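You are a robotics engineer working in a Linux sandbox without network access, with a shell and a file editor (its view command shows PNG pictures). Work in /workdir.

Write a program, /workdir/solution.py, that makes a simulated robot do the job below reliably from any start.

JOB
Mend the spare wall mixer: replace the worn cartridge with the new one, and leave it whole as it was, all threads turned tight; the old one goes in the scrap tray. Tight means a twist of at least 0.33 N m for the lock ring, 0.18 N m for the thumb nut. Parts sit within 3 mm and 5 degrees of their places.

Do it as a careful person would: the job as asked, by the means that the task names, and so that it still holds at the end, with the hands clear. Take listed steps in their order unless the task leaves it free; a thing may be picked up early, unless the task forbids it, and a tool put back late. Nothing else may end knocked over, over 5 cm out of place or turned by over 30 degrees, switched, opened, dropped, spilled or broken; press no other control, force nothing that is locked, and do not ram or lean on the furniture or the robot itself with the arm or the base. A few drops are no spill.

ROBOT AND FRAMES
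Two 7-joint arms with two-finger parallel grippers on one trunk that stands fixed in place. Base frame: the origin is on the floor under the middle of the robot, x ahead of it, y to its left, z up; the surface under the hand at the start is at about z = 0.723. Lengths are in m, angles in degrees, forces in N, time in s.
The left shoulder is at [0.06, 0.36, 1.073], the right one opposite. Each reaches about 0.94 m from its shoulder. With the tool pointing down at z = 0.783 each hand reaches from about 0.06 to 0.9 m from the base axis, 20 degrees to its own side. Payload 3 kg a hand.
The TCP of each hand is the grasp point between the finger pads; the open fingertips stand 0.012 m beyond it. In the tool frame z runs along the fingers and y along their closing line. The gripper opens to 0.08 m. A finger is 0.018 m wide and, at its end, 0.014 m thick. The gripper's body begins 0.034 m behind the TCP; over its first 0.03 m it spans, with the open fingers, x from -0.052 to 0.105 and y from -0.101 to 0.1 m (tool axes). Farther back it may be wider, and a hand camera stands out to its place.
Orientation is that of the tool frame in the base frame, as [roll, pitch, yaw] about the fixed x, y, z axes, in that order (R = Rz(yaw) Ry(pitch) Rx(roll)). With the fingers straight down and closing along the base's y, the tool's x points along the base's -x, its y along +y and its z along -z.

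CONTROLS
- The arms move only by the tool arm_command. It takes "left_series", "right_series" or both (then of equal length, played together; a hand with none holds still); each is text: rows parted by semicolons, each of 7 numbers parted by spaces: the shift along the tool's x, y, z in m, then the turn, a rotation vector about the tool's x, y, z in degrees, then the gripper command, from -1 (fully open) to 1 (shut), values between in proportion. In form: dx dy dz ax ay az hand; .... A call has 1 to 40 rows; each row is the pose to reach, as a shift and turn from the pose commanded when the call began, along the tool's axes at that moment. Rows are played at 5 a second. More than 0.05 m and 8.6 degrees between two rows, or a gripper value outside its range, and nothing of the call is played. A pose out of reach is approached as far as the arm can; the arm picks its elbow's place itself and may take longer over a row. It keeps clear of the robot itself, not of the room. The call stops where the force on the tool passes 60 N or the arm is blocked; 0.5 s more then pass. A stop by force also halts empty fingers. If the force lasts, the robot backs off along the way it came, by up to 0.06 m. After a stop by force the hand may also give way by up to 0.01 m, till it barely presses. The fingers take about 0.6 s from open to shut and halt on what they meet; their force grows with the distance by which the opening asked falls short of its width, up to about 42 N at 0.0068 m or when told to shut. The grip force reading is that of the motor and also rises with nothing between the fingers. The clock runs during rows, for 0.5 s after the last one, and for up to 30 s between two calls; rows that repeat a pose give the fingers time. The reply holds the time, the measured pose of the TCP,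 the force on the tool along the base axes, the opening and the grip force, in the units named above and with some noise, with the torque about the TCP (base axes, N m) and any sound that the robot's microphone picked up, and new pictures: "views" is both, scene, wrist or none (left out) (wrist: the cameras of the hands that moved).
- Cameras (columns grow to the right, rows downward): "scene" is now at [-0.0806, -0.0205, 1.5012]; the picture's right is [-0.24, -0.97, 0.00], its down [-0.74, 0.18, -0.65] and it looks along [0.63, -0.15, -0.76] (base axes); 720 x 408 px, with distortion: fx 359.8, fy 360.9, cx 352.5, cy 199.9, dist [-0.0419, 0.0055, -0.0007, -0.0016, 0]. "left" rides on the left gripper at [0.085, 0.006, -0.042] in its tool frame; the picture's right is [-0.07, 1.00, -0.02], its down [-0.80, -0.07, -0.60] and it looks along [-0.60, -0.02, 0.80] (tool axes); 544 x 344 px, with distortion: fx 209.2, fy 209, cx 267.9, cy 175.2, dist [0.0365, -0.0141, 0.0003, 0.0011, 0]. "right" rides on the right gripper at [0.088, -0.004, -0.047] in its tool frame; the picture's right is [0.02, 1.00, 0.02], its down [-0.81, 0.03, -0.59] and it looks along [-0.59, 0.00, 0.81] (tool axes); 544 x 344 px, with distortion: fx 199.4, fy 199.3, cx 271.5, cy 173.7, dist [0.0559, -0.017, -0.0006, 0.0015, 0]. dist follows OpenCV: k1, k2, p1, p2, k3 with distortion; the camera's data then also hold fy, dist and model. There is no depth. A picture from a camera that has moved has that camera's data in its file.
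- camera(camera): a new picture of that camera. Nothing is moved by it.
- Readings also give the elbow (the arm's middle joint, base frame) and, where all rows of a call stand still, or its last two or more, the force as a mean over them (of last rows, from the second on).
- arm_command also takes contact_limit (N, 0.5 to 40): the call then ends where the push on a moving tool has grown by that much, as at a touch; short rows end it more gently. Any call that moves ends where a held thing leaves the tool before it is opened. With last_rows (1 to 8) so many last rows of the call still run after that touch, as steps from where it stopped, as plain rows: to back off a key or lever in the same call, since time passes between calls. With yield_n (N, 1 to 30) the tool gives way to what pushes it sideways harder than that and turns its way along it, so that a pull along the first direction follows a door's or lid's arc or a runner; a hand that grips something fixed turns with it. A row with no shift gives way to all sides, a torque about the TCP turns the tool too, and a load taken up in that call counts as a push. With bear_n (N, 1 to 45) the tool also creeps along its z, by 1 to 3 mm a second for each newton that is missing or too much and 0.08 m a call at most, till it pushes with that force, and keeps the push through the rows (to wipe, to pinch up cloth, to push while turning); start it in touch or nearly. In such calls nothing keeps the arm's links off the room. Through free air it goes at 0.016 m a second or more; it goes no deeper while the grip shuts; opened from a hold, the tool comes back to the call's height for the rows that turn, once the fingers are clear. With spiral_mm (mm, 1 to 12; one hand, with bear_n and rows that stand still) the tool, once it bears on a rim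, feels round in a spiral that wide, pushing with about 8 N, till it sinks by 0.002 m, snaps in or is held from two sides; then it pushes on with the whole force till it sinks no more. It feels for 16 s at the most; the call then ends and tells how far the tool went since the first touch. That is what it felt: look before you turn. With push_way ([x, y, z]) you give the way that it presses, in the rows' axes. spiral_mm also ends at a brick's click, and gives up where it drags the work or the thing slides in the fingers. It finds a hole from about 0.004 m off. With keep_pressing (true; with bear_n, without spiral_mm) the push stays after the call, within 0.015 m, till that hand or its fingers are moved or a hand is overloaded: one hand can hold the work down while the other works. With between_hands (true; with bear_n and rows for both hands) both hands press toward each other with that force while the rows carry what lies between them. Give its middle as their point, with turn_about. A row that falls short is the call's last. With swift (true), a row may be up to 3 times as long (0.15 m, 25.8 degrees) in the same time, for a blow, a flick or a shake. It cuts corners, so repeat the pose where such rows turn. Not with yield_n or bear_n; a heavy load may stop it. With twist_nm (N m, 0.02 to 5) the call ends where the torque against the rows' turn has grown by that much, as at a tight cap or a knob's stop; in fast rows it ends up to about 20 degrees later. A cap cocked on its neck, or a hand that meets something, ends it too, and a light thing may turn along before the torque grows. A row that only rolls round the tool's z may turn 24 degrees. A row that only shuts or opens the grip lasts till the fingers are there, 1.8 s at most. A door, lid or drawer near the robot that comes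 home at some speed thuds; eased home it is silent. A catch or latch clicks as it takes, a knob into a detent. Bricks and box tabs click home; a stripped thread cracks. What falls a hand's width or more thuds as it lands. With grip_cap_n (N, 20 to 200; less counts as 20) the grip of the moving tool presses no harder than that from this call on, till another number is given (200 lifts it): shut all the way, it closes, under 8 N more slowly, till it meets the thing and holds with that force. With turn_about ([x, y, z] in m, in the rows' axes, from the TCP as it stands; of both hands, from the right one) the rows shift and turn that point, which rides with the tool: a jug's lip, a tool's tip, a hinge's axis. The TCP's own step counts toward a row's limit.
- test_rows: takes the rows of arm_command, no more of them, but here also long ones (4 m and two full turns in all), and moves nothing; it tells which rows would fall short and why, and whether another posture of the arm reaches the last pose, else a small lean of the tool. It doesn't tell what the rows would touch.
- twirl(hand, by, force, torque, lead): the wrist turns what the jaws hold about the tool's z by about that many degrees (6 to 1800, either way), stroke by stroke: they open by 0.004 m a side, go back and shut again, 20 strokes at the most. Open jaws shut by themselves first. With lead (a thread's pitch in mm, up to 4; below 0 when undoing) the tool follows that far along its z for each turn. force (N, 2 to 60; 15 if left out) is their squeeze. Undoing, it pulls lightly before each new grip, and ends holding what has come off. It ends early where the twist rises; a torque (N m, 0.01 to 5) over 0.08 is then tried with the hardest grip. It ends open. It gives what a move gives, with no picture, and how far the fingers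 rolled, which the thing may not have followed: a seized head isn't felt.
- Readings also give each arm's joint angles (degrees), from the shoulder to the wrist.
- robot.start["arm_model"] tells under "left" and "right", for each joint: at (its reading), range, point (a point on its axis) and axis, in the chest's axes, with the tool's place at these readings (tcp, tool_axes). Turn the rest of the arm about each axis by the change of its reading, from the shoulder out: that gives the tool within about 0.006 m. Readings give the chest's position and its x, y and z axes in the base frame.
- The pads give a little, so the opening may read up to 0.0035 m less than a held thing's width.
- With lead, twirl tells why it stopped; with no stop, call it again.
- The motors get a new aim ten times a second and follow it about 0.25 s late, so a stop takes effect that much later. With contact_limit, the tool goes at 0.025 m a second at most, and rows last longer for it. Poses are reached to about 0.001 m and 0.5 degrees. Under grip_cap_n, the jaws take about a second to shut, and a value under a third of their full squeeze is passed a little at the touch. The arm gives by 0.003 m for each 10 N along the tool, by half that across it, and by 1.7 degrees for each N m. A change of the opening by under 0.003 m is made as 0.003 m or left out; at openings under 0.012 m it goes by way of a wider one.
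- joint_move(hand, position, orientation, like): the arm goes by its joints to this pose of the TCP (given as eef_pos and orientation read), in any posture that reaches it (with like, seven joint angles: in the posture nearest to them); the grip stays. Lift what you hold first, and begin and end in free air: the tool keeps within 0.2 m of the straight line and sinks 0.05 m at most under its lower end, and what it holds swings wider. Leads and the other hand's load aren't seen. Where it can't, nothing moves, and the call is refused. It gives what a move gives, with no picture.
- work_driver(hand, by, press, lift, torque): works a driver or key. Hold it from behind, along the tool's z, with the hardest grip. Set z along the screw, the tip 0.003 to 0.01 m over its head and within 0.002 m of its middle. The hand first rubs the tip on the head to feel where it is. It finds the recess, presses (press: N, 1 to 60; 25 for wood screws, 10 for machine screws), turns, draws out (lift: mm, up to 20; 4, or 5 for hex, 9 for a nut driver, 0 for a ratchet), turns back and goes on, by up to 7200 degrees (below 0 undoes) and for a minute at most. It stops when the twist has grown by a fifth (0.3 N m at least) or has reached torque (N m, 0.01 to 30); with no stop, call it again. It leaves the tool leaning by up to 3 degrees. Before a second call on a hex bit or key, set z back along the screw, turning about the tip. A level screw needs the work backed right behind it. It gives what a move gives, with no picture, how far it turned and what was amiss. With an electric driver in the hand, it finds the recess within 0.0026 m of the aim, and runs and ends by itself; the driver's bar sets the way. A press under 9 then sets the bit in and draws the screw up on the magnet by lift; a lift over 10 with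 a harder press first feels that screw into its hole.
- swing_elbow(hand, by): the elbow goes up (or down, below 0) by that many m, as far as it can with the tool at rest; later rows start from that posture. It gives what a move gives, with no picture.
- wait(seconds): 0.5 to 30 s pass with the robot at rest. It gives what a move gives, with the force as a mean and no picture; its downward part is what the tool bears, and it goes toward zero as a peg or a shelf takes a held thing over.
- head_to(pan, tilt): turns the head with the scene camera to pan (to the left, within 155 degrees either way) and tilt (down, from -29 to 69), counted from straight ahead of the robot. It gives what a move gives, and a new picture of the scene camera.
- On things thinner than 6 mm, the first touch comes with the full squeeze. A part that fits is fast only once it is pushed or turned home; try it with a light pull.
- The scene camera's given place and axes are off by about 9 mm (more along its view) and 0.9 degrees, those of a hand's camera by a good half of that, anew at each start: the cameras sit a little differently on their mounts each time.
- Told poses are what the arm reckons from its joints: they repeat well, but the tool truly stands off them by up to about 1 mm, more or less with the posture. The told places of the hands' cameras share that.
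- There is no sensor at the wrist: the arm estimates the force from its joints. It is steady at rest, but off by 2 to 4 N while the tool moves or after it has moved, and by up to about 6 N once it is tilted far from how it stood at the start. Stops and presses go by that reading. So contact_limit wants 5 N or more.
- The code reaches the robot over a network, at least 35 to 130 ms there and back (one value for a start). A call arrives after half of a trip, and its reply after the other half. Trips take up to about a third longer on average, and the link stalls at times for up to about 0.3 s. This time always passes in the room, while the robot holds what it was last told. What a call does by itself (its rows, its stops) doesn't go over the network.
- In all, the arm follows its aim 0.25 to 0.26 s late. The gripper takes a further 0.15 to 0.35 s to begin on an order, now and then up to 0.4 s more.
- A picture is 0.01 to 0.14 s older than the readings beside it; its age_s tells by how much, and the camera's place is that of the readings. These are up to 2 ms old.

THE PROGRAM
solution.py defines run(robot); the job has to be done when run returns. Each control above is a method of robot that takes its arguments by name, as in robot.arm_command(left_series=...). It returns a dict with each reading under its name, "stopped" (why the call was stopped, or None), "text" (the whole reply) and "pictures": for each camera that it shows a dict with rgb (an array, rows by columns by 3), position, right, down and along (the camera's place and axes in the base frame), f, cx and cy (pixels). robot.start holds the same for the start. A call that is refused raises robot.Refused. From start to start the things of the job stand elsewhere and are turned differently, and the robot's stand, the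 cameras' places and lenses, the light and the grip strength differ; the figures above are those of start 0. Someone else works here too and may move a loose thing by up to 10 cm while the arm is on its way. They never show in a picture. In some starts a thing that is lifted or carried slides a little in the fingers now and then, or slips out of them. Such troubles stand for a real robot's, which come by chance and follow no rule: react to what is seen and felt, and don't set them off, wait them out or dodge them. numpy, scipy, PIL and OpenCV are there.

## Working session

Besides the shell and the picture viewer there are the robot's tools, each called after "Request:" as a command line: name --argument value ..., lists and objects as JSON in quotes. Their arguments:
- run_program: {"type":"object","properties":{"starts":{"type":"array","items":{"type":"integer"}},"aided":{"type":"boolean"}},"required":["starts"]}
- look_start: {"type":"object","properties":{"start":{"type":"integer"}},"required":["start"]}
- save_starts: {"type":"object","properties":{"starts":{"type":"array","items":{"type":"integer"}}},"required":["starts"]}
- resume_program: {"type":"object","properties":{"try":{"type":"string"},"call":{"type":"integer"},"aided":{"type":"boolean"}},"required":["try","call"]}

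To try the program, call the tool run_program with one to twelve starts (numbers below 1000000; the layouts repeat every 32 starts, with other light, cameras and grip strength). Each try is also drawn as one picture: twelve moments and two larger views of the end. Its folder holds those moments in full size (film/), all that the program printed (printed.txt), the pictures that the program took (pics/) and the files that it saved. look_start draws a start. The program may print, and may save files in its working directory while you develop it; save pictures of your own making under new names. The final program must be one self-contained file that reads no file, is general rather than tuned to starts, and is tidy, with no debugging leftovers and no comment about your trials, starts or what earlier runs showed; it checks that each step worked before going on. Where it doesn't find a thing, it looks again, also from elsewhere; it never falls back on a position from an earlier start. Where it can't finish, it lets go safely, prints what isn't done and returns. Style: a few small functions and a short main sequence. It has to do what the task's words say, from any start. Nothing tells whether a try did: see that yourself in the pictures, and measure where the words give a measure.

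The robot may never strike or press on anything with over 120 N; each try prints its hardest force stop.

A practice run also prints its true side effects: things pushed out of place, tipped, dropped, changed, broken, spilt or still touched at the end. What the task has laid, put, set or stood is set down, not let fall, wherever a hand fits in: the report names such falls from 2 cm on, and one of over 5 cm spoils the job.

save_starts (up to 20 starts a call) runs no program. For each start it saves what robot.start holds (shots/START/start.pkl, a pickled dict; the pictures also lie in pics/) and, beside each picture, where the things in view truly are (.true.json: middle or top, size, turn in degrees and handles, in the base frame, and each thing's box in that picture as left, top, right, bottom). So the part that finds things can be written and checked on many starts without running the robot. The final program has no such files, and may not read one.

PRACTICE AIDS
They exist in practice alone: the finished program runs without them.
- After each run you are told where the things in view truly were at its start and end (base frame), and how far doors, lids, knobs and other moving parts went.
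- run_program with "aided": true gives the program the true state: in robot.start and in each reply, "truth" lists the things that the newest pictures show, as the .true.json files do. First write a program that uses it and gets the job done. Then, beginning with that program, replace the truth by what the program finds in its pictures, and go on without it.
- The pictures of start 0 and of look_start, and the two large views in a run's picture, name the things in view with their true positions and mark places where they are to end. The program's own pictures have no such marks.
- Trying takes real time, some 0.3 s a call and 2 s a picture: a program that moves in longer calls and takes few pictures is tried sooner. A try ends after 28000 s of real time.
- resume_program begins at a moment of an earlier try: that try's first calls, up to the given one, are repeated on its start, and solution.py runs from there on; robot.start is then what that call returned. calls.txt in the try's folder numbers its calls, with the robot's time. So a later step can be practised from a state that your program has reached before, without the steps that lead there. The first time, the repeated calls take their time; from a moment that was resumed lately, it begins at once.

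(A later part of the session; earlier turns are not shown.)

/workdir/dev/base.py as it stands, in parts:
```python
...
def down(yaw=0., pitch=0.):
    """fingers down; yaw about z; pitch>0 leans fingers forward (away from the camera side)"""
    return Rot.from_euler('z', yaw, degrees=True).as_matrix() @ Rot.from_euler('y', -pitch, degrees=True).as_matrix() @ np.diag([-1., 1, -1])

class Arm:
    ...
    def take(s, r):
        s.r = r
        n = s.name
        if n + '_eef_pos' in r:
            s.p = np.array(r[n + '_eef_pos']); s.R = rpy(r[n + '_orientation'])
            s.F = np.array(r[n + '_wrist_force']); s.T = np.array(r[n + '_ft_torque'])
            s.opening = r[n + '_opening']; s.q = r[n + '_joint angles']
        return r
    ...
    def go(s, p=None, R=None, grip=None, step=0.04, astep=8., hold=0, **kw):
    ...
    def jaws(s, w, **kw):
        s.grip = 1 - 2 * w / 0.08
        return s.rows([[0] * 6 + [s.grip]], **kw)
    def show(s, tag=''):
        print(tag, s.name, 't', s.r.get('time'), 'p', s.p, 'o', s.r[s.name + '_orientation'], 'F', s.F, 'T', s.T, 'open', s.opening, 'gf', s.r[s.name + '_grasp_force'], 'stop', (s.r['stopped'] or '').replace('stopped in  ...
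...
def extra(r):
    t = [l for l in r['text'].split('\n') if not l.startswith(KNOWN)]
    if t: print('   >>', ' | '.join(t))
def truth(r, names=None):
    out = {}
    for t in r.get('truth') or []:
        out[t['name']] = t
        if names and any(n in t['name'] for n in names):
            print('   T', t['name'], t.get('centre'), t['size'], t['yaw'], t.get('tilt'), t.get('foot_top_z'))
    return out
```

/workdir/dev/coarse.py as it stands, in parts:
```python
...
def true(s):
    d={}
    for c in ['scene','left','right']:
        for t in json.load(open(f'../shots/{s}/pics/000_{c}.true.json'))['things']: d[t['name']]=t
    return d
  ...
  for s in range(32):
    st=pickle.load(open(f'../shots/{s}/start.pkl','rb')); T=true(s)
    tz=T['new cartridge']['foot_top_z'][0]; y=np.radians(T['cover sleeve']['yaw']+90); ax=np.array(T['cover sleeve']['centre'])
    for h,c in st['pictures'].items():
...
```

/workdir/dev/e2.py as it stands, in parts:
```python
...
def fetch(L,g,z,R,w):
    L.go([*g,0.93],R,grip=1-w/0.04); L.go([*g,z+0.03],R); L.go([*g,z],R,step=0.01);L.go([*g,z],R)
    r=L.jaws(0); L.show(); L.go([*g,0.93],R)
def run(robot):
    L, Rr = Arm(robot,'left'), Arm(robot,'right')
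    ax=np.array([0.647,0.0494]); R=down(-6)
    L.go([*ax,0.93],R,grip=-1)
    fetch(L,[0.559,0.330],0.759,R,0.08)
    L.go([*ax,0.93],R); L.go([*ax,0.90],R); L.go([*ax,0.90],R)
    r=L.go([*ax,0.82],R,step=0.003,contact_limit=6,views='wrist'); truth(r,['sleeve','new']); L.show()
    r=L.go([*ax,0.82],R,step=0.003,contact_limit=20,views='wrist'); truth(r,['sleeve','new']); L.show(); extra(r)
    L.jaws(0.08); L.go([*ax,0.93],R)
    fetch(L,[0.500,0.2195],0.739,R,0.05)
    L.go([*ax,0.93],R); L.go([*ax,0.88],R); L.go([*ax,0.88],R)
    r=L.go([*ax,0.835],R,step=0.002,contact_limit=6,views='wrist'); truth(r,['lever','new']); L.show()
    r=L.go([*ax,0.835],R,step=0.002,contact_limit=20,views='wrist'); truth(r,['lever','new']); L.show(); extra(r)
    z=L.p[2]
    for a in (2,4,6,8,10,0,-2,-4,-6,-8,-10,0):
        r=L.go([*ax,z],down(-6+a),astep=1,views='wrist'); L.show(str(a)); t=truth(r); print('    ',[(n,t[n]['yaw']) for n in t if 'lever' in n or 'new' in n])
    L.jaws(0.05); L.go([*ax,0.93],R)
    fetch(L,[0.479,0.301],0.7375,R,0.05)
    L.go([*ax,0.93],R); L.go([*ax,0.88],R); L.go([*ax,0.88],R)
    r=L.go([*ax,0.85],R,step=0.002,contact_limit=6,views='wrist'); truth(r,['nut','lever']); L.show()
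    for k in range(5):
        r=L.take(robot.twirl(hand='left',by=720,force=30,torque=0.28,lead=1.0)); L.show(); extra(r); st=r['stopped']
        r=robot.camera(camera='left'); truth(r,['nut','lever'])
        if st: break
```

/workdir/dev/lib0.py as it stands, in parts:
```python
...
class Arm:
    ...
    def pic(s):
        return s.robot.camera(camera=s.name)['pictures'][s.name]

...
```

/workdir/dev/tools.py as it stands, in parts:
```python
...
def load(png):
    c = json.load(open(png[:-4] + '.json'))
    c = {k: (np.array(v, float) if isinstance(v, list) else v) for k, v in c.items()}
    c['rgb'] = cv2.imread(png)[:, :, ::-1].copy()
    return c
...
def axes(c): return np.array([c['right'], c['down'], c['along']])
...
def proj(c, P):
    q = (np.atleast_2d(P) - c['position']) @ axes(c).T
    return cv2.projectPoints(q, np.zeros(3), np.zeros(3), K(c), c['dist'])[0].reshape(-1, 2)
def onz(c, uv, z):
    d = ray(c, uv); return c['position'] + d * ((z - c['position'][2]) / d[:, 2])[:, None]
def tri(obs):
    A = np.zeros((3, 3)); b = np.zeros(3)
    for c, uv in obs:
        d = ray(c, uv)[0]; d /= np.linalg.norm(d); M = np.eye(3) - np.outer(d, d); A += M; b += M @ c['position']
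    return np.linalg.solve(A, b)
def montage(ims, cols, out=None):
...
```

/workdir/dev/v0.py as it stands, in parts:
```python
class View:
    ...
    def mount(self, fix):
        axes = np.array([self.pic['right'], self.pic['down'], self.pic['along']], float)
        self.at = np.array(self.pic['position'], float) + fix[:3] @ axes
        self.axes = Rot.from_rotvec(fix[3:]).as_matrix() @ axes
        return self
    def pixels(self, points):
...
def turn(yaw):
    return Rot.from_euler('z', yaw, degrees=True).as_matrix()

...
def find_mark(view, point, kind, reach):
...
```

```bash
cd /workdir/dev; cat > v1.py <<'EOF'
from scipy.spatial import ConvexHull
from scipy.optimize import minimize
MM = 0.001
MARKS = MM*np.array([[0,45.9,55],[0,-46.8,55],[47.4,116,16.7],[47.4,-116,16.7],[-38.1,116,16.7],[-38.1,-116,16.7]])
KINDS = ['red','blue']+['screw']*4
def fit_mixer(views, mixer, fix=np.zeros(6)):
    x=np.r_[fix,mixer]
    def marks(x):
        for v in views: v.mount(x[:6])
        return x[6:9]+x[10]*MARKS@turn(np.degrees(x[9])).T
    for reach in (.016,.005,.004):
        P=marks(x)
        obs=[(v,k,find_mark(v,P[k],KINDS[k],reach)) for v in views for k in range(6)]
        obs=[o for o in obs if o[2] is not None]
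        def res(x):
            P=marks(x)
            return np.concatenate([v.pixels(P[k])-uv for v,k,uv in obs]+[x[:6]*20])
        r=least_squares(res,x,loss='soft_l1' if reach>.01 else 'cauchy',f_scale=.5,x_scale=1e-3); x=r.x
    return x,len(obs),np.median(np.abs(r.fun))

def lathe(*profile, sides=32):
    a = (np.arange(sides) + 0.5) * 2 * np.pi / sides
    return np.concatenate([np.c_[r * np.cos(a), r * np.sin(a), np.full(sides, z)] for r, z in profile])
def block(*sections):
    return np.array([[x, side * w, z] for x, w, *zs in sections for z in zs for side in (-1, 1)], float)

class Shape:
    def __init__(self, solids, holes, scale):
        edges, self.hulls = [], []
        for corners in solids:
            hull = ConvexHull(corners * scale * MM)
            self.hulls.append(hull)
            for i, k in np.ndindex(hull.neighbors.shape):
                j = hull.neighbors[i, k]
                n = hull.equations[[i, j], :3]
                if i < j and n[0] @ n[1] < 0.999:
                    edges.append((*hull.points[np.delete(hull.simplices[i], k)], *n, n[0] @ n[1] < 0.87))
        for rim, up in holes:
            rim = rim * scale * MM
            edges += [(a, b, [0, 0, up], [0, 0, up], True) for a, b in zip(rim, np.roll(rim, 1, 0))]
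        rows = []
        for a, b, n0, n1, sharp in edges:
            n = int(np.linalg.norm(b - a) / (3 * MM) + 1) if not sharp or np.linalg.norm(b-a)>6*MM else 1
            rows += [(a + (b - a) * (k + 0.5) / n, (b - a) / n, n0, n1, sharp) for k in range(n)]
        self.points, self.spans, self.n0, self.n1, self.sharp = map(np.array, zip(*rows))
    def outline(self, eye):
        front0, front1 = (eye @ n.T > (n * self.points).sum(1) for n in (self.n0, self.n1))
        return (front0 != front1) | (front0 & self.sharp)
    def hides(self, points, eye, margin=-0.3 * MM):
        hidden = np.zeros(len(points), bool)
        for hull in self.hulls:
            out = points @ hull.equations[:, :3].T + hull.equations[:, 3] - margin
            rate = (eye - points) @ hull.equations[:, :3].T + 1e-12
            cross = -out / rate
            hidden |= np.where(rate < 0, cross, 0).max(1).clip(0) < np.where(rate > 0, cross, 1).min(1)
        return hidden
def draw(v, sh, p, R, z=6, pad=12, col=(0,255,0), size=None):
    eye=(v.at-p)@R; m=sh.outline(eye)&~sh.hides(sh.points,eye)
    uv=v.pixels(sh.points[m]@R.T+p); d=v.pixels((sh.points[m]+sh.spans[m]*.15)@R.T+p)-uv
    c=(uv.max(0)+uv.min(0))/2
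    if size is None: size=420
    z=min(z,size/((uv.max(0)-uv.min(0)).max()+2*pad))
    A=np.array([[-z,0,size/2+z*c[0]],[0,-z,size/2+z*c[1]]])
    im=cv2.warpAffine(v.pic['rgb'],A,(size,size),flags=cv2.INTER_CUBIC); im=(255*(im/255)**.65).astype(np.uint8)
    for a,b in zip((uv-d)@A[:,:2].T+A[:,2],(uv+d)@A[:,:2].T+A[:,2]):
        cv2.line(im,tuple((a*16).astype(int).tolist()),tuple((b*16).astype(int).tolist()),col,1,cv2.LINE_AA,4)
    return im
EOF
cat > models.py <<'EOF'
SQ=2**.5
MODELS={
 'nut':([lathe((12,0),(12,15),(10.3,17))],[]),
 'sleeve':([lathe((25,0),(25,29.5),(22.5,32))],[(lathe((9,32)),1)]),
 'ring':([lathe((20.8,0),(20.8,26.2))],[(lathe((9,26.2)),1)]),
 'lever':([lathe((12.8,0),(12.8,18.2),(11,20)),block((-11,7.5,2,13),(-80.8,5.5,2,10))],[(lathe((4.5*SQ,20),sides=4),1)]),
 'cart':([lathe((12.3,0),(12.3,33)),lathe((8,33),(8,41.5)),lathe((3.9*SQ,41.5),(3.9*SQ,59),sides=4),lathe((2.8,59),(2.8,73.3)),block((-12,2.3,13,19),(-15.7,2.3,13,19))],[]),
}
EOF
cat base.py v0.py v1.py models.py > lib0.py; cat > t2.py <<'EOF'
from lib0 import *
from tools import load,montage
import glob
def pics(run): return [load(f) for f in sorted(glob.glob(f'../runs/{run}*/pics/*left.png'))]
V=[View(p) for p in pics('003')[4:10]+pics('003')[13:]+pics('008')[3:7]+pics('008')[13:]]
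x,n,e=fit_mixer(V,[.647,.049,.723,np.radians(-6),1.]); print(x*1000,n,e); np.save('cal0.npy',x)
EOF
python3 t2.py; cat > t3.py <<'EOF'
from lib0 import *
from tools import load,montage
import glob
def pics(run): return [load(f) for f in sorted(glob.glob(f'../runs/{run}*/pics/*left.png'))]
x=np.load('cal0.npy'); s=x[10]; c=x[6:9]; R=turn(np.degrees(x[9])); S={k:Shape(*m,s) for k,m in MODELS.items()}
def V(run,k): return View(pics(run)[k],x[:6])
Z=lambda z:c+[0,0,z*s*MM]
if __name__=='__main__':
  ims=[draw(V('003',6),S['nut'],Z(124.3),R),draw(V('003',6),S['lever'],Z(103.5),R),draw(V('003',7),S['lever'],Z(103.5),R),draw(V('006',4),S['lever'],Z(103.5),R),
     draw(V('006',11),S['sleeve'],Z(70.3),R),draw(V('007',4),S['ring'],Z(73.5),R),draw(V('008',5),S['cart'],Z(61.5),R),draw(V('003',11),S['cart'],np.array([.553,-.0117,c[2]]),turn(-86))]
  montage(ims,4,'m1.png')
EOF
python3 t3.py
```

```text
[  -6.847    -2.9412    2.7609   -4.363     1.1996   -5.5111  646.7542   49.7232  723.6049 -105.4869 1005.7488] 70 0.20726244431152452
```

View /workdir/dev/m1.png

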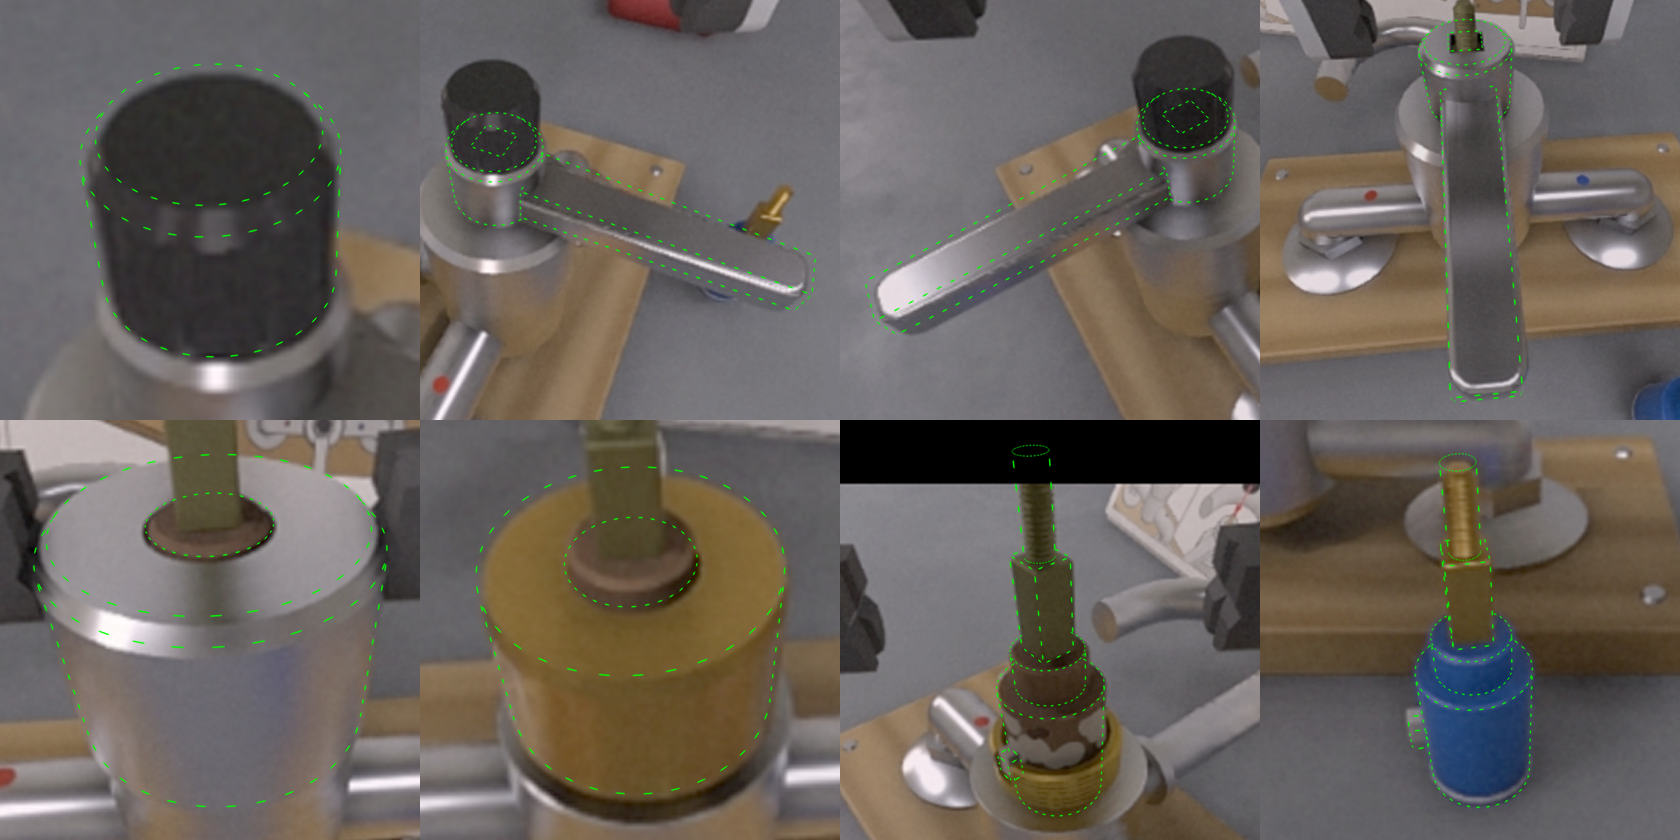

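```bash
cd /workdir && tail -1 runs/010_start0/calls.txt; python3 - <<'EOF'
s=open('dev/e2.py').read()
s=s[:s.index('def run')]+'''def run(robot):
    L, Rr = Arm(robot,'left'), Arm(robot,'right')
    ax=np.array([0.6468,0.0495]); R=down(-6)
    L.go([*ax,0.93],R)
    fetch(L,[0.566,0.308],0.738,R,0.05)
    L.go([*ax,0.93],R); L.go([*ax,0.88],R); L.go([*ax,0.88],R,views='wrist')
    r=L.go([*ax,0.85],R,step=0.002,contact_limit=6,views='wrist'); truth(r,['nut']); L.show()
    for k in range(5):
        r=L.take(robot.twirl(hand='left',by=720,force=30,torque=0.28,lead=1.0)); L.show(); extra(r); st=r['stopped']
        r=robot.camera(camera='left'); truth(r,['nut','lever'])
        if st: break
    L.grip=0; L.go(L.p,down(-60)); L.jaws(0)
    for k in range(24):
        r=L.rows([[0,0,0,0,0,a,1] for a in ((1,2,2,2,2) if k<12 else (2,4,6,8,8,8))],views='wrist' if k%3==2 else 'none'); t=truth(r)
        print(k,r['left_orientation'][2],L.T[2],[(t[n]['yaw']) for n in ('thumb nut','mixer lever') if n in t] if k%3==2 else '',end=' | '); extra(r)
'''
open('dev/e2.py','w').write(s)
EOF
cat dev/base.py dev/e2.py > solution.py
```

```text
175 617.9 s camera
```

Request:
resume_program --try "010_start0" --call 175 --aided true

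```text
start 0: the program ran to its end; ended at 780 s after 41 calls; force stops 0; side effects: mx nut is still touched; picture: runs/012_start0/film.png
truly, at the start (base frame, m): new cartridge middle [0.553, -0.01, 0.76], turned -176.0 degrees; cover sleeve middle [0.647, 0.049, 0.81], turned -96.0 degrees; mixer lever middle [0.612, 0.053, 0.837], turned -96.0 degrees; thumb nut middle [0.647, 0.049, 0.857], turned 34.0 degrees; scrap top [0.615, -0.297, 0.727], turned -96.0 degrees; scrap tray middle [0.615, -0.297, 0.737], turned -96.0 degrees
truly, at the end (base frame, m): cover sleeve middle [0.647, 0.049, 0.81], turned -96.0 degrees; mixer lever middle [0.613, 0.055, 0.838], turned -99.0 degrees; thumb nut middle [0.647, 0.049, 0.856], turned -82.0 degrees; worn cartridge middle [0.447, 0.1, 0.76], turned -82.0 degrees; scrap top [0.615, -0.297, 0.727], turned -96.0 degrees; leaflet middle [0.955, 0.09, 0.849], turned -110.0 degrees; scrap tray middle [0.615, -0.297, 0.737], turned -96.0 degrees
 left t 628.3 p [0.566  0.3081 0.7379] o [179.8, 0.0, 174.0] F [-0.2  0.5  0.1] T [-0.02  0.14  0.17] open 0.022 gf 41.9 stop 
   T thumb nut [0.647, 0.049, 0.86] [0.024, 0.024, 0.017] -147.0 0 [0.851, 0.869]
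 left t 636.1 p [0.6467 0.0493 0.8655] o [179.9, 0.1, 173.7] F [-0.2 -0.8 -0.1] T [ 0.12 -0.04  0.13] open 0.022 gf 41.8 stop row 8: the force on the tool changed by as much as
 left t 677.4 p [0.6466 0.0495 0.8632] o [-179.9, -0.1, -6.0] F [-0.5 -0.4 -1. ] T [ 0.05 -0.02  0.09] open 0.0353 gf 0.0 stop 
   >> fingers rolled: 720.0 | strokes: 5
   T mixer lever [0.612, 0.054, 0.836] [0.026, 0.094, 0.02] -97.0 3 [0.824, 0.849]
   T thumb nut [0.647, 0.049, 0.858] [0.024, 0.024, 0.017] -146.0 0 [0.849, 0.867]
 left t 735.5 p [0.6464 0.05   0.8618] o [179.8, -1.0, 121.6] F [-0.4 -0.3 -0.4] T [ 0.08  0.07 -0.01] open 0.0353 gf 0.1 stop the twist at the wrist rose to the torque asked fo
   >> fingers rolled: 638.0 | strokes: 6 | stopped: the twist at the wrist rose to the torque asked for
   T mixer lever [0.613, 0.054, 0.838] [0.026, 0.094, 0.02] -99.0 0 [0.828, 0.848]
   T thumb nut [0.647, 0.049, 0.856] [0.024, 0.024, 0.017] -61.0 0 [0.848, 0.865]
0 118.8 0.47  | 1 116.9 0.35  | 2 114.8 0.43 [-64.0, -99.0] | 3 113.0 0.36  | 4 110.9 0.42  | 5 109.0 0.57 [-69.0, -99.0] | 6 106.8 0.35  | 7 105.1 0.34  | 8 103.0 0.53 [-74.0, -99.0] | 9 100.9 0.62  | 10 98.9 0.43  | 11 97.0 0.38 [-77.0, -99.0] | 12 88.9 0.47  | 13 80.6 0.28  | 14 72.4 0.23 [-78.0, -99.0] | 15 64.3 0.13  | 16 56.9 0.4  | 17 49.1 0.57 [-80.0, -99.0] | 18 40.9 0.42  | 19 32.8 0.31  | 20 24.5 0.18 [-81.0, -99.0] | 21 16.4 0.25  | 22 8.8 0.36  | 23 1.3 0.51 [-82.0, -99.0] |
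```

```bash
cd /workdir && python3 - <<'EOF'
s=open('dev/e2.py').read()
s=s[:s.index('def run')]+'''def run(robot):
    L, Rr = Arm(robot,'left'), Arm(robot,'right')
    L.grip=-.6; L.go(L.p,down(40))
    for k in range(14):
        L.jaws(0); t0=L.T[2]
        r=L.rows([[0,0,0,0,0,a,1] for a in (2,4,6,8,8,8)]); t1=L.T[2]; extra(r)
        L.take(robot.wait(seconds=0.5)); t2=L.T[2]
        L.take(robot.wait(seconds=0.5)); t3=L.T[2]
        r=L.jaws(0.05,views='wrist'); t=truth(r)
        print(k,r['left_orientation'][2],t0,'|',t1,t2,t3,'|',L.T[2],[(t[n]['yaw']) for n in ('lock ring','new cartridge') if n in t]); extra(r)
'''
open('dev/e2.py','w').write(s)
EOF
cat dev/base.py dev/e2.py > solution.py
```

```text
(no output)
```

Request:
resume_program --try "009_start0" --call 124 --aided true

```text
start 0: the program ran to its end; ended at 639 s after 71 calls; force stops 0; side effects: the hand isn't clear of mx cartridge; picture: runs/013_start0/film.png
truly, at the start (base frame, m): new cartridge middle [0.553, -0.01, 0.76], turned -176.0 degrees; cover sleeve middle [0.647, 0.049, 0.81], turned -96.0 degrees; mixer lever middle [0.612, 0.053, 0.837], turned -96.0 degrees; thumb nut middle [0.647, 0.049, 0.857], turned 34.0 degrees; scrap top [0.615, -0.297, 0.727], turned -96.0 degrees; scrap tray middle [0.615, -0.297, 0.737], turned -96.0 degrees
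truly, at the end (base frame, m): new cartridge middle [0.645, 0.05, 0.822], turned -102.0 degrees; cover sleeve middle [0.559, 0.33, 0.74], turned -96.0 degrees; mixer lever middle [0.466, 0.223, 0.734], turned -96.0 degrees; lock ring middle [0.647, 0.049, 0.809], turned 137.0 degrees; thumb nut middle [0.479, 0.301, 0.732], turned -141.0 degrees; worn cartridge middle [0.447, 0.1, 0.76], turned -82.0 degrees; scrap top [0.615, -0.297, 0.727], turned -96.0 degrees; leaflet middle [0.955, 0.09, 0.849], turned -110.0 degrees; scrap tray middle [0.615, -0.297, 0.737], turned -96.0 degrees
0 -148.4 0.07 | 0.31 0.15 0.04 | 0.05 [143.0, -97.0]
1 -156.2 0.12 | 0.24 0.06 0.15 | 0.1 [143.0, -97.0]
2 -164.2 0.19 | 0.72 0.23 0.15 | 0.07 [141.0, -99.0]
3 -172.3 0.33 | 0.53 0.08 0.1 | 0.11 [140.0, -100.0]
4 179.8 -0.21 | 0.42 -0.04 -0.15 | 0.04 [140.0, -100.0]
5 171.8 0.18 | -0.08 -0.13 -0.21 | 0.07 [140.0, -100.0]
6 163.9 -0.06 | 0.49 0.33 0.64 | 0.05 [139.0, -101.0]
7 155.6 0.14 | 0.55 0.54 0.4 | -0.01 [138.0, -101.0]
8 147.9 -0.21 | 0.44 -0.07 -0.17 | 0.08 [138.0, -101.0]
9 139.8 -0.18 | 0.12 0.06 -0.08 | 0.05 [138.0, -101.0]
10 131.8 -0.2 | 0.77 0.4 0.71 | 0.1 [137.0, -102.0]
11 123.9 0.0 | 0.53 0.25 0.42 | 0.03 [137.0, -102.0]
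12 115.8 0.2 | 0.33 0.05 -0.02 | 0.09 [137.0, -102.0]
13 107.8 -0.14 | 0.13 -0.06 -0.16 | 0.09 [137.0, -102.0]
```

```bash
mkdir -p /workdir/src; cd /workdir/src; cat > a_head.py <<'EOF'
"""Mends the spare wall mixer: takes it apart, swaps the cartridge and builds it up again.

Poses are 4 x 4 matrices in the base frame. A part's frame has its origin under its axis, z along
the axis and -x toward its blade or key. The mixer's frame lies likewise on the table.
"""
import itertools
from functools import cached_property

import cv2
import numpy as np
from numpy.linalg import inv, norm
from scipy import ndimage
from scipy.optimize import least_squares
from scipy.spatial import ConvexHull
from scipy.spatial.transform import Rotation

MM = 0.001
DOWN = np.diag([-1.0, 1.0, -1.0, 1.0])  # fingers down, the hand's camera on the -x side
SHOULDERS = {"left": np.array([0.06, 0.36, 1.073]), "right": np.array([0.06, -0.36, 1.073])}
ROUGH_TABLE = 0.723


class Trouble(Exception):
    """A step did not work."""


# ---------------------------------------------------------------- geometry

def pose(x=0.0, y=0.0, z=0.0, yaw=0.0, pitch=0.0, roll=0.0):
    """The pose, or array of poses, with this shift and these turns in degrees."""
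    values = np.stack(np.broadcast_arrays(x, y, z, yaw, pitch, roll), -1)
    flat = values.reshape(-1, 6)
    result = np.tile(np.eye(4), (len(flat), 1, 1))
    result[:, :3, :3] = Rotation.from_euler("ZYX", flat[:, 3:], degrees=True).as_matrix()
    result[:, :3, 3] = flat[:, :3]
    return result.reshape(*values.shape[:-1], 4, 4)


def placed(frame, points):
    return np.asarray(points) @ frame[:3, :3].T + frame[:3, 3]


def bearing(vector):
    return np.degrees(np.arctan2(vector[1], vector[0]))


def yaw_of(frame):
    return wrapped(bearing(frame[:, 1]) - 90)


def tilt_of(frame):
    return np.degrees(np.arccos(np.clip(frame[2, 2], -1, 1)))


def wrapped(angle, middle=0.0):
    return (angle - middle + 180) % 360 - 180 + middle


def apart(a, b):
    """The level distance between two poses."""
    return norm(a[:2, 3] - b[:2, 3])


def level_grid(centre, reach, step):
    ticks = np.arange(-round(reach / step), round(reach / step) + 1) * step
    x, y = np.meshgrid(ticks, ticks, indexing="ij")
    return np.dstack([x, y, 0 * x]) + centre


def lathe(*profile, sides=32):
    """The corners of a turned solid with these (radius, height) pairs."""
    angle = (np.arange(sides) + 0.5) * 2 * np.pi / sides
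    return np.concatenate([np.c_[r * np.cos(angle), r * np.sin(angle), 0 * angle + z] for r, z in profile])


def bar(*sections):
    """The corners of a bar along x with these (x, half width, bottom, top) sections."""
    return np.array([[x, side * half, z] for x, half, *heights in sections for z in heights for side in (-1, 1)])


class Shape:
    """Short edge pieces of some convex solids and of the rims of their holes, all given in mm."""

    def __init__(self, solids, rims, scale):
        self.hulls = [ConvexHull(corners * scale * MM) for corners in solids]
        edges = []
        for hull in self.hulls:
            for (face, k), other in np.ndenumerate(hull.neighbors):
                n0, n1 = hull.equations[[face, other], :3]
                if face < other and n0 @ n1 < 0.999:
                    edges.append((*hull.points[np.delete(hull.simplices[face], k)], n0, n1, n0 @ n1 < 0.87))
        for rim in rims:
            normal, rim = [0, 0, 1 if rim[0, 2] else -1], rim * scale * MM
            edges += [(a, b, normal, normal, True) for a, b in zip(rim, np.roll(rim, 1, 0))]
        pieces = []
        for a, b, *faces in edges:
            count = 1 if norm(b - a) < 6 * MM else int(norm(b - a) / (3 * MM)) + 1
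            pieces += [(a + (b - a) * (k + 0.5) / count, (b - a) / count, *faces) for k in range(count)]
        self.points, self.spans, *self.normals, self.sharp = map(np.array, zip(*pieces))

    def outline(self, eyes):
        """Which pieces show as an edge from each of these places."""
        front0, front1 = (eyes @ n.T > (n * self.points).sum(1) for n in self.normals)
        return (front0 != front1) | (front0 & self.sharp)

    def hides(self, points, eye):
        hidden = np.zeros(len(points), bool)
        for hull in self.hulls:
            normals, offsets = hull.equations[:, :3].T, hull.equations[:, 3] + 0.3 * MM
            rate = (eye - points) @ normals + 1e-12
            crossing = -(points @ normals + offsets) / rate
            hidden |= np.where(rate < 0, crossing, 0).max(1) < np.where(rate > 0, crossing, 1).min(1)
        return hidden


EOF
cat > c_view.py <<'EOF'
# ---------------------------------------------------------------- pictures

class View:
    """A picture with its camera. `mount` corrects the camera's told place and axes."""

    def __init__(self, picture, mount=np.zeros(6), fingers=()):
        self.picture, self.fingers = picture, fingers
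        self.rgb = np.asarray(picture["rgb"], np.float32)
        self.lens = np.array([[picture["f"], 0, picture["cx"]],
                              [0, picture.get("fy", picture["f"]), picture["cy"]], [0, 0, 1]])
        self.distortion = np.array(picture.get("dist", np.zeros(5)), float)
        logs = np.log(cv2.GaussianBlur(self.rgb, (0, 0), 0.7) + 6)
        layers = [logs[..., 0] - logs[..., 1], logs[..., 2] - logs[..., 1], logs[..., 1]]
        self.red, self.blue, self.light = (layer - np.median(layer) for layer in layers)
        self.fields = {}
        self.remount(mount)

    def remount(self, mount):
        told = np.array([self.picture[name] for name in ("right", "down", "along")], float)
        self.eye = self.picture["position"] + mount[:3] @ told
        self.axes = Rotation.from_rotvec(mount[3:]).as_matrix() @ told

    def pixels(self, points):
        local = (points - self.eye) @ self.axes.T
        x, y = (local[..., k] / np.maximum(local[..., 2], MM) for k in (0, 1))
        k1, k2, p1, p2, k3 = self.distortion
        rr = np.minimum(x * x + y * y, 4)
        gain = 1 + rr * (k1 + rr * (k2 + rr * k3))
        bent = [x * gain + 2 * p1 * x * y + p2 * (rr + 2 * x * x),
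                y * gain + 2 * p2 * x * y + p1 * (rr + 2 * y * y)]
        return np.stack(bent, -1) * self.lens.diagonal()[:2] + self.lens[:2, 2]

    def sample(self, layer, points, outside=np.nan):
        """The values of a picture layer where these points show."""
        rows_columns = np.moveaxis(self.pixels(points), -1, 0)[::-1]
        return ndimage.map_coordinates(np.where(self.free, layer, outside), rows_columns, float, 1, cval=outside)

    @cached_property
    def free(self):
        """Where the hand's own fingers are not in the way."""
        mask = np.ones(self.rgb.shape[:2], np.uint8)
        for corners in self.fingers:
            cv2.fillConvexPoly(mask, cv2.convexHull(self.pixels(corners).round().astype(np.int32)), 0)
        return mask > 0

    @cached_property
    def ridges(self):
        """Thin edges at twice the picture's size, as the cosine and sine of twice their direction."""
        image = cv2.resize(np.sqrt(self.rgb + 10), None, fx=2, fy=2, interpolation=cv2.INTER_CUBIC)
        dy, dx = np.gradient(cv2.GaussianBlur(image, (0, 0), 1.4), axis=(0, 1))
        doubled = ((dx + 1j * dy) ** 2).sum(2)
        slope, angle = np.sqrt(abs(doubled)), np.angle(doubled) / 2
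        grid, across = np.indices(slope.shape), np.array([np.sin(angle), np.cos(angle)])
        beside = np.maximum(*(ndimage.map_coordinates(slope, grid + k * across, order=1) for k in (-1, 1)))
        edges = -doubled * (slope > beside) / (slope ** 2 + (4 * np.median(slope)) ** 2 + 1e-6)
        return np.dstack([edges.real, edges.imag]).astype(np.float32)

    def edge_match(self, starts, ends, blur):
        """For short lines in space: their lengths in the picture, and how well an edge runs along each."""
        if blur not in self.fields:
            self.fields[blur] = cv2.GaussianBlur(self.ridges, (0, 0), 2 * blur) * 5 * blur
        a, b = self.pixels(starts), self.pixels(ends)
        at, line = (a + b).T[::-1], (b - a) @ [1, 1j] + 1e-9
        cos, sin = (ndimage.map_coordinates(self.fields[blur][..., k], at + 0.5, order=1) for k in (0, 1))
        free = ndimage.map_coordinates(self.free, at / 2, order=0)
        return abs(line), np.where(free, ((cos + 1j * sin) * line.conj() / line).real, np.nan)


def outline_score(views, shape, poses, blur, shown=None):
    """For each pose, the share of the shape's outline that lies on edges in the pictures."""
    total, length = np.zeros(len(poses)), np.full(len(poses), 1e-6)
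    turns, shifts = poses[:, :3, :3], poses[:, :3, 3]
    for k, view in enumerate(views):
        outline = shape.outline(np.einsum("nij,ni->nj", turns, view.eye - shifts))
        which, piece = np.nonzero(outline if shown is None else outline & shown[k])
        middles = np.einsum("nij,nj->ni", turns[which], shape.points[piece]) + shifts[which]
        halves = np.einsum("nij,nj->ni", turns[which], shape.spans[piece]) / 2
        size, match = view.edge_match(middles - halves, middles + halves, blur)
        total += np.bincount(which, size * np.nan_to_num(match), len(poses))
        length += np.bincount(which, size * np.where(np.isnan(match), 0.3, 1), len(poses))
    return total / length


def fit_outline(views, shape, guess, spread):
    """The best pose near the guess, and its score. `spread` is the doubt in each argument of pose()."""
    random = np.random.default_rng(0)
    best, scatter = np.zeros(6), np.diag(np.square(spread))
    for blur in (2, 2, 1.2, 1.2, 1.2, 0.7, 0.7, 0.7, 0.7):
        into_part = inv(guess @ pose(*best))
        shown = [~shape.hides(shape.points, placed(into_part, view.eye)) for view in views]
        trials = np.vstack([best, random.multivariate_normal(best, scatter, 300)])
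        scores = outline_score(views, shape, guess @ pose(*trials.T), blur, shown)
        leaders = trials[np.argsort(-scores)[:30]]
        best, scatter = leaders[0], 1.5 * np.cov(leaders.T)
    return guess @ pose(*best), scores.max()


EOF
cd ../dev; cat > viz.py <<'EOF'
import numpy as np, cv2
from numpy.linalg import inv
def placed(frame, points): return np.asarray(points) @ frame[:3, :3].T + frame[:3, 3]
def draw(v, sh, T, z=6, pad=12, col=(0,255,0), size=400, text=''):
    eye=placed(inv(T),v.eye); m=sh.outline(eye)&~sh.hides(sh.points,eye)
    uv=v.pixels(placed(T,sh.points[m])); d=v.pixels(placed(T,sh.points[m]+sh.spans[m]*.15))-uv
    h,w=v.rgb.shape[:2]; q=np.clip(uv,0,[w,h])
    c=(q.max(0)+q.min(0))/2
    z=min(z,size/((q.max(0)-q.min(0)).max()+2*pad))
    A=np.array([[-z,0,size/2+z*c[0]],[0,-z,size/2+z*c[1]]])
    rgb=v.rgb.copy(); rgb[~v.free]*=[1,.8,.8]
    im=cv2.warpAffine(rgb,A,(size,size),flags=cv2.INTER_CUBIC).clip(0,255); im=(255*(im/255)**.65).astype(np.uint8)
    for a,b in zip((uv-d)@A[:,:2].T+A[:,2],(uv+d)@A[:,:2].T+A[:,2]):
        if abs(a).max()<5000: cv2.line(im,tuple((a*16).astype(int).tolist()),tuple((b*16).astype(int).tolist()),col,1,cv2.LINE_AA,4)
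    cv2.putText(im,text,(3,13),0,.45,(255,255,0),1)
    return im
EOF
cat > t4.py <<'EOF'
exec(open('../src/a_head.py').read()+open('../src/c_view.py').read())
from tools import load,montage
from viz import draw
import glob,time
np.set_printoptions(precision=2,suppress=True,linewidth=200)
def pics(run): return sorted(glob.glob(f'../runs/{run}*/pics/*left.png'))
x=np.load('cal0.npy'); s=x[10]; M=pose(*x[6:9],np.degrees(x[9]))
def V(run,*ks): return [View(load(pics(run)[k]),x[:6]) for k in ks]
SQ=2**.5
F={
 'nut':(lambda p:([lathe((p[0],0),(p[0],p[1]),(p[2],p[3]))],[]),[11.7,15,10.3,17]),
 'sleeve':(lambda p:([lathe((p[0],0),(p[0],p[1]),(p[2],p[3]))],[lathe((p[4],p[3]))]),[24.9,29.5,22.5,31.9,9.2]),
 'ring':(lambda p:([lathe((p[0],0),(p[0],p[1]))],[lathe((p[2],p[1]))]),[20.8,26.2,9.2]),
 'lever':(lambda p:([lathe((p[0],0),(p[0],p[1]),(p[2],20)),bar((-11,p[4],p[5],p[6]),(-77,p[7],p[8],p[9]),(-p[10],p[7]-2.5,p[8],p[9]))],[lathe((p[3]*SQ,20),sides=4)]),[12.8,18.2,11,4.3,7.5,1,12,6,1,9,80.3]),
 'cart':(lambda p:([lathe((p[0],0),(p[0],p[1])),lathe((p[2],p[1]),(p[2],p[3])),lathe((p[4]*SQ,p[3]),(p[4]*SQ,p[5]),sides=4),lathe((p[6],p[5]),(p[6],p[7]),sides=16),bar((-12,p[8],p[9],p[10]),(-p[11],p[8],p[9],p[10]))],[]),[12.3,33,8,41.5,3.9,59,2.8,73,2.3,13,19,15.7]),
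}
tz=x[8]; Z=lambda z:M@pose(z=z*s*MM)
OBS={'nut':[(V('003',4,5,6,7,8),Z(124.3)),(V('006',2),pose(.479,.301,tz))],
 'sleeve':[(V('006',9,10),Z(70.3)),(V('007',2)+V('008',2),pose(.559,.330,tz))],
 'ring':[(V('007',3,4),Z(73.5)),(V('008',2),pose(.449,.400,tz))],
 'lever':[(V('003',6,7)+V('006',3,4),Z(103.5)),(V('006',8),pose(.500,.2195,tz,-6))],
 'cart':[(V('008',3,4,5,6,7),Z(61.5)),(V('003',5,9,10,11,12),pose(.553,-.0117,tz,-86)),(V('008',12),pose(.449,.101,tz,-5))]}
ims=[]
for k,(f,p) in F.items():
    p=np.array(p,float); obs=OBS[k]
    for it in range(3):
        sh=Shape(*f(p),s); t=time.time()
        r=[fit_outline(v,sh,T,[MM,MM,MM*(i==0),2*(k in('lever','cart')),1*(k=='lever' and i==0),0]) for i,(v,T) in enumerate(obs)]
        obs=[(v,T) for (v,_),(T,_) in zip(obs,r)]; dt=time.time()-t
        def sc(p):
            sh=Shape(*f(p),s)
            return sum(outline_score(v,sh,T[None],.7,[~sh.hides(sh.points,placed(inv(T),w.eye)) for w in v])[0] for v,T in obs)
        for j in range(len(p)):
            c=[p+np.eye(len(p))[j]*d for d in (0,-.6,-.3,-.1,.1,.3,.6)]; p=c[np.argmax([sc(q) for q in c])]
    print(k,p,'%.1fs'%dt,[round(q[1],2) for q in r],(inv(M)@obs[0][1])[:3,3]/s*1000)
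    sh=Shape(*f(p),s)
    ims+=[draw(obs[0][0][1],sh,obs[0][1],size=330),draw(obs[1][0][-2 if k=='cart' else 0],sh,obs[1][1],size=330)]
montage(ims[::2]+ims[1::2],5,'m1.png')
EOF
time python3 t4.py
```

```text
nut [11.6 14.3 10.  17.4] 0.5s [np.float64(0.64), np.float64(0.7)] [ -0.03  -0.35 122.79]
sleeve [25.1 28.9 23.1 32.2  9.2] 0.6s [np.float64(0.58), np.float64(0.64)] [-0.91 -0.36 70.29]
ring [20.4 26.3  8.8] 0.3s [np.float64(0.58), np.float64(0.88)] [-1.44 -0.38 73.44]
lever [13.4 18.5 10.7  4.3  8.   1.2 10.2  5.9  0.3  9.7 79.8] 0.8s [np.float64(0.47), np.float64(0.58)] [  0.08  -0.22 102.56]
cart [12.2 33.1  8.6 40.8  4.1 58.3  2.7 72.2  2.1 14.  19.9 15.8] 2.2s [np.float64(0.43), np.float64(0.48), np.float64(0.56)] [ 0.06 -0.36 61.62]
real	0m35.255s
user	0m50.908s
sys	0m0.918s
```

View /workdir/dev/m1.png

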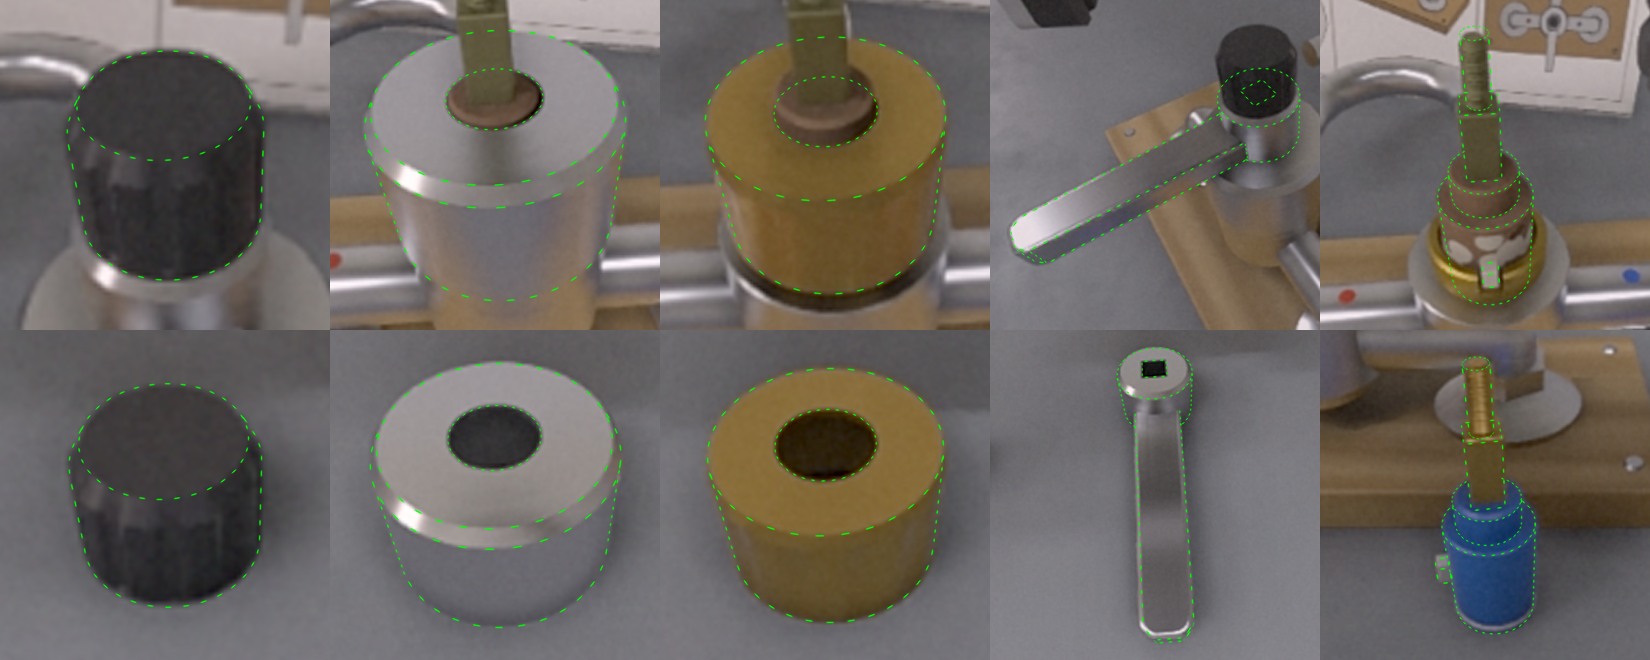

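```bash
cd /workdir/dev; cat > t5.py <<'EOF'
exec(open('../src/a_head.py').read()+open('../src/c_view.py').read())
from tools import load,montage,tri
from coarse import true
import pickle,glob
np.set_printoptions(precision=1,suppress=True,linewidth=200)
ims=[]
for s in range(32):
    st=pickle.load(open(f'../shots/{s}/start.pkl','rb')); T=true(s)
    M=pose(*T['cover sleeve']['centre'][:2],T['new cartridge']['foot_top_z'][0],T['cover sleeve']['yaw']+90)
    v=View(st['pictures']['scene']); g=placed(M,level_grid([0,0,0],.6,.006)[::-1,::-1][30:])
    im=np.dstack([v.sample(v.rgb[...,k],g,0) for k in range(3)]); im=(255*(im/255)**.7).astype(np.uint8)
    for k in (-.3,-.2): cv2.line(im,(0,int(70-k/.006)),(200,int(70-k/.006)),(0,255,0),1)
    cv2.putText(im,str(s),(3,13),0,.45,(255,255,0),1); ims.append(im)
montage(ims,8,'m1.png')
x=np.load('cal0.npy'); s=x[10]; M=pose(*x[6:9],np.degrees(x[9]))
fs=sorted(glob.glob('../runs/003*/pics/*left.png'))
def C(k):
    p=load(fs[k]); v=View(p,x[:6]); p.update(position=v.eye,right=v.axes[0],down=v.axes[1],along=v.axes[2]); return p
def P(x,y): return (543-(x%979)/1.8,343-(y%619)/1.8)
print('spout end',placed(inv(M),tri([(C(5),P(343,236)),(C(6),P(1177,443)),(C(8),P(1322,752))]))/s*1000)
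print('spout root',placed(inv(M),tri([(C(6),P(1392,333)),(C(7),P(556,937))]))/s*1000)
from tools import onz
for z in (.06,.07,.08,.09):
    print(z,placed(inv(M),onz(C(8),[P(1385,661)],x[8]+z))[0]/s*1000,placed(inv(M),onz(C(6),[P(1165,315)],x[8]+z))[0]/s*1000,placed(inv(M),onz(C(7),[P(655,815)],x[8]+z))[0]/s*1000)
EOF
python3 t5.py; grep -oh '"name": "leaflet[^}]*' ../shots/*/pics/*.true.json
```

```text
spout end [91.3 85.  42.4]
spout root [43.4  0.1 37.9]
0.06 [138.1  36.9  59.7] [132.2  45.5  59.7] [134.9  24.   59.7]
0.07 [129.4  35.2  69.6] [120.1  47.5  69.6] [122.7  17.1  69.6]
0.08 [120.6  33.4  79.5] [108.   49.5  79.5] [110.4  10.2  79.5]
0.09 [111.9  31.7  89.5] [95.9 51.5 89.5] [98.2  3.3 89.5]
"name": "leaflet", "centre": [0.906, -0.191, 0.848], "size": [0.436, 0.2, 0.275], "yaw": -103.0, "tilt": 0, "foot_top_z": [0.711, 0.986], "box": [-13, 175, 224, 350]
"name": "leaflet", "centre": [0.906, -0.191, 0.848], "size": [0.436, 0.2, 0.275], "yaw": -103.0, "tilt": 0, "foot_top_z": [0.711, 0.986], "box": [198, 185, 406, 348]
"name": "leaflet", "centre": [0.906, -0.191, 0.848], "size": [0.436, 0.2, 0.275], "yaw": -103.0, "tilt": 0, "foot_top_z": [0.711, 0.986], "box": [266, 75, 408, 177]
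```

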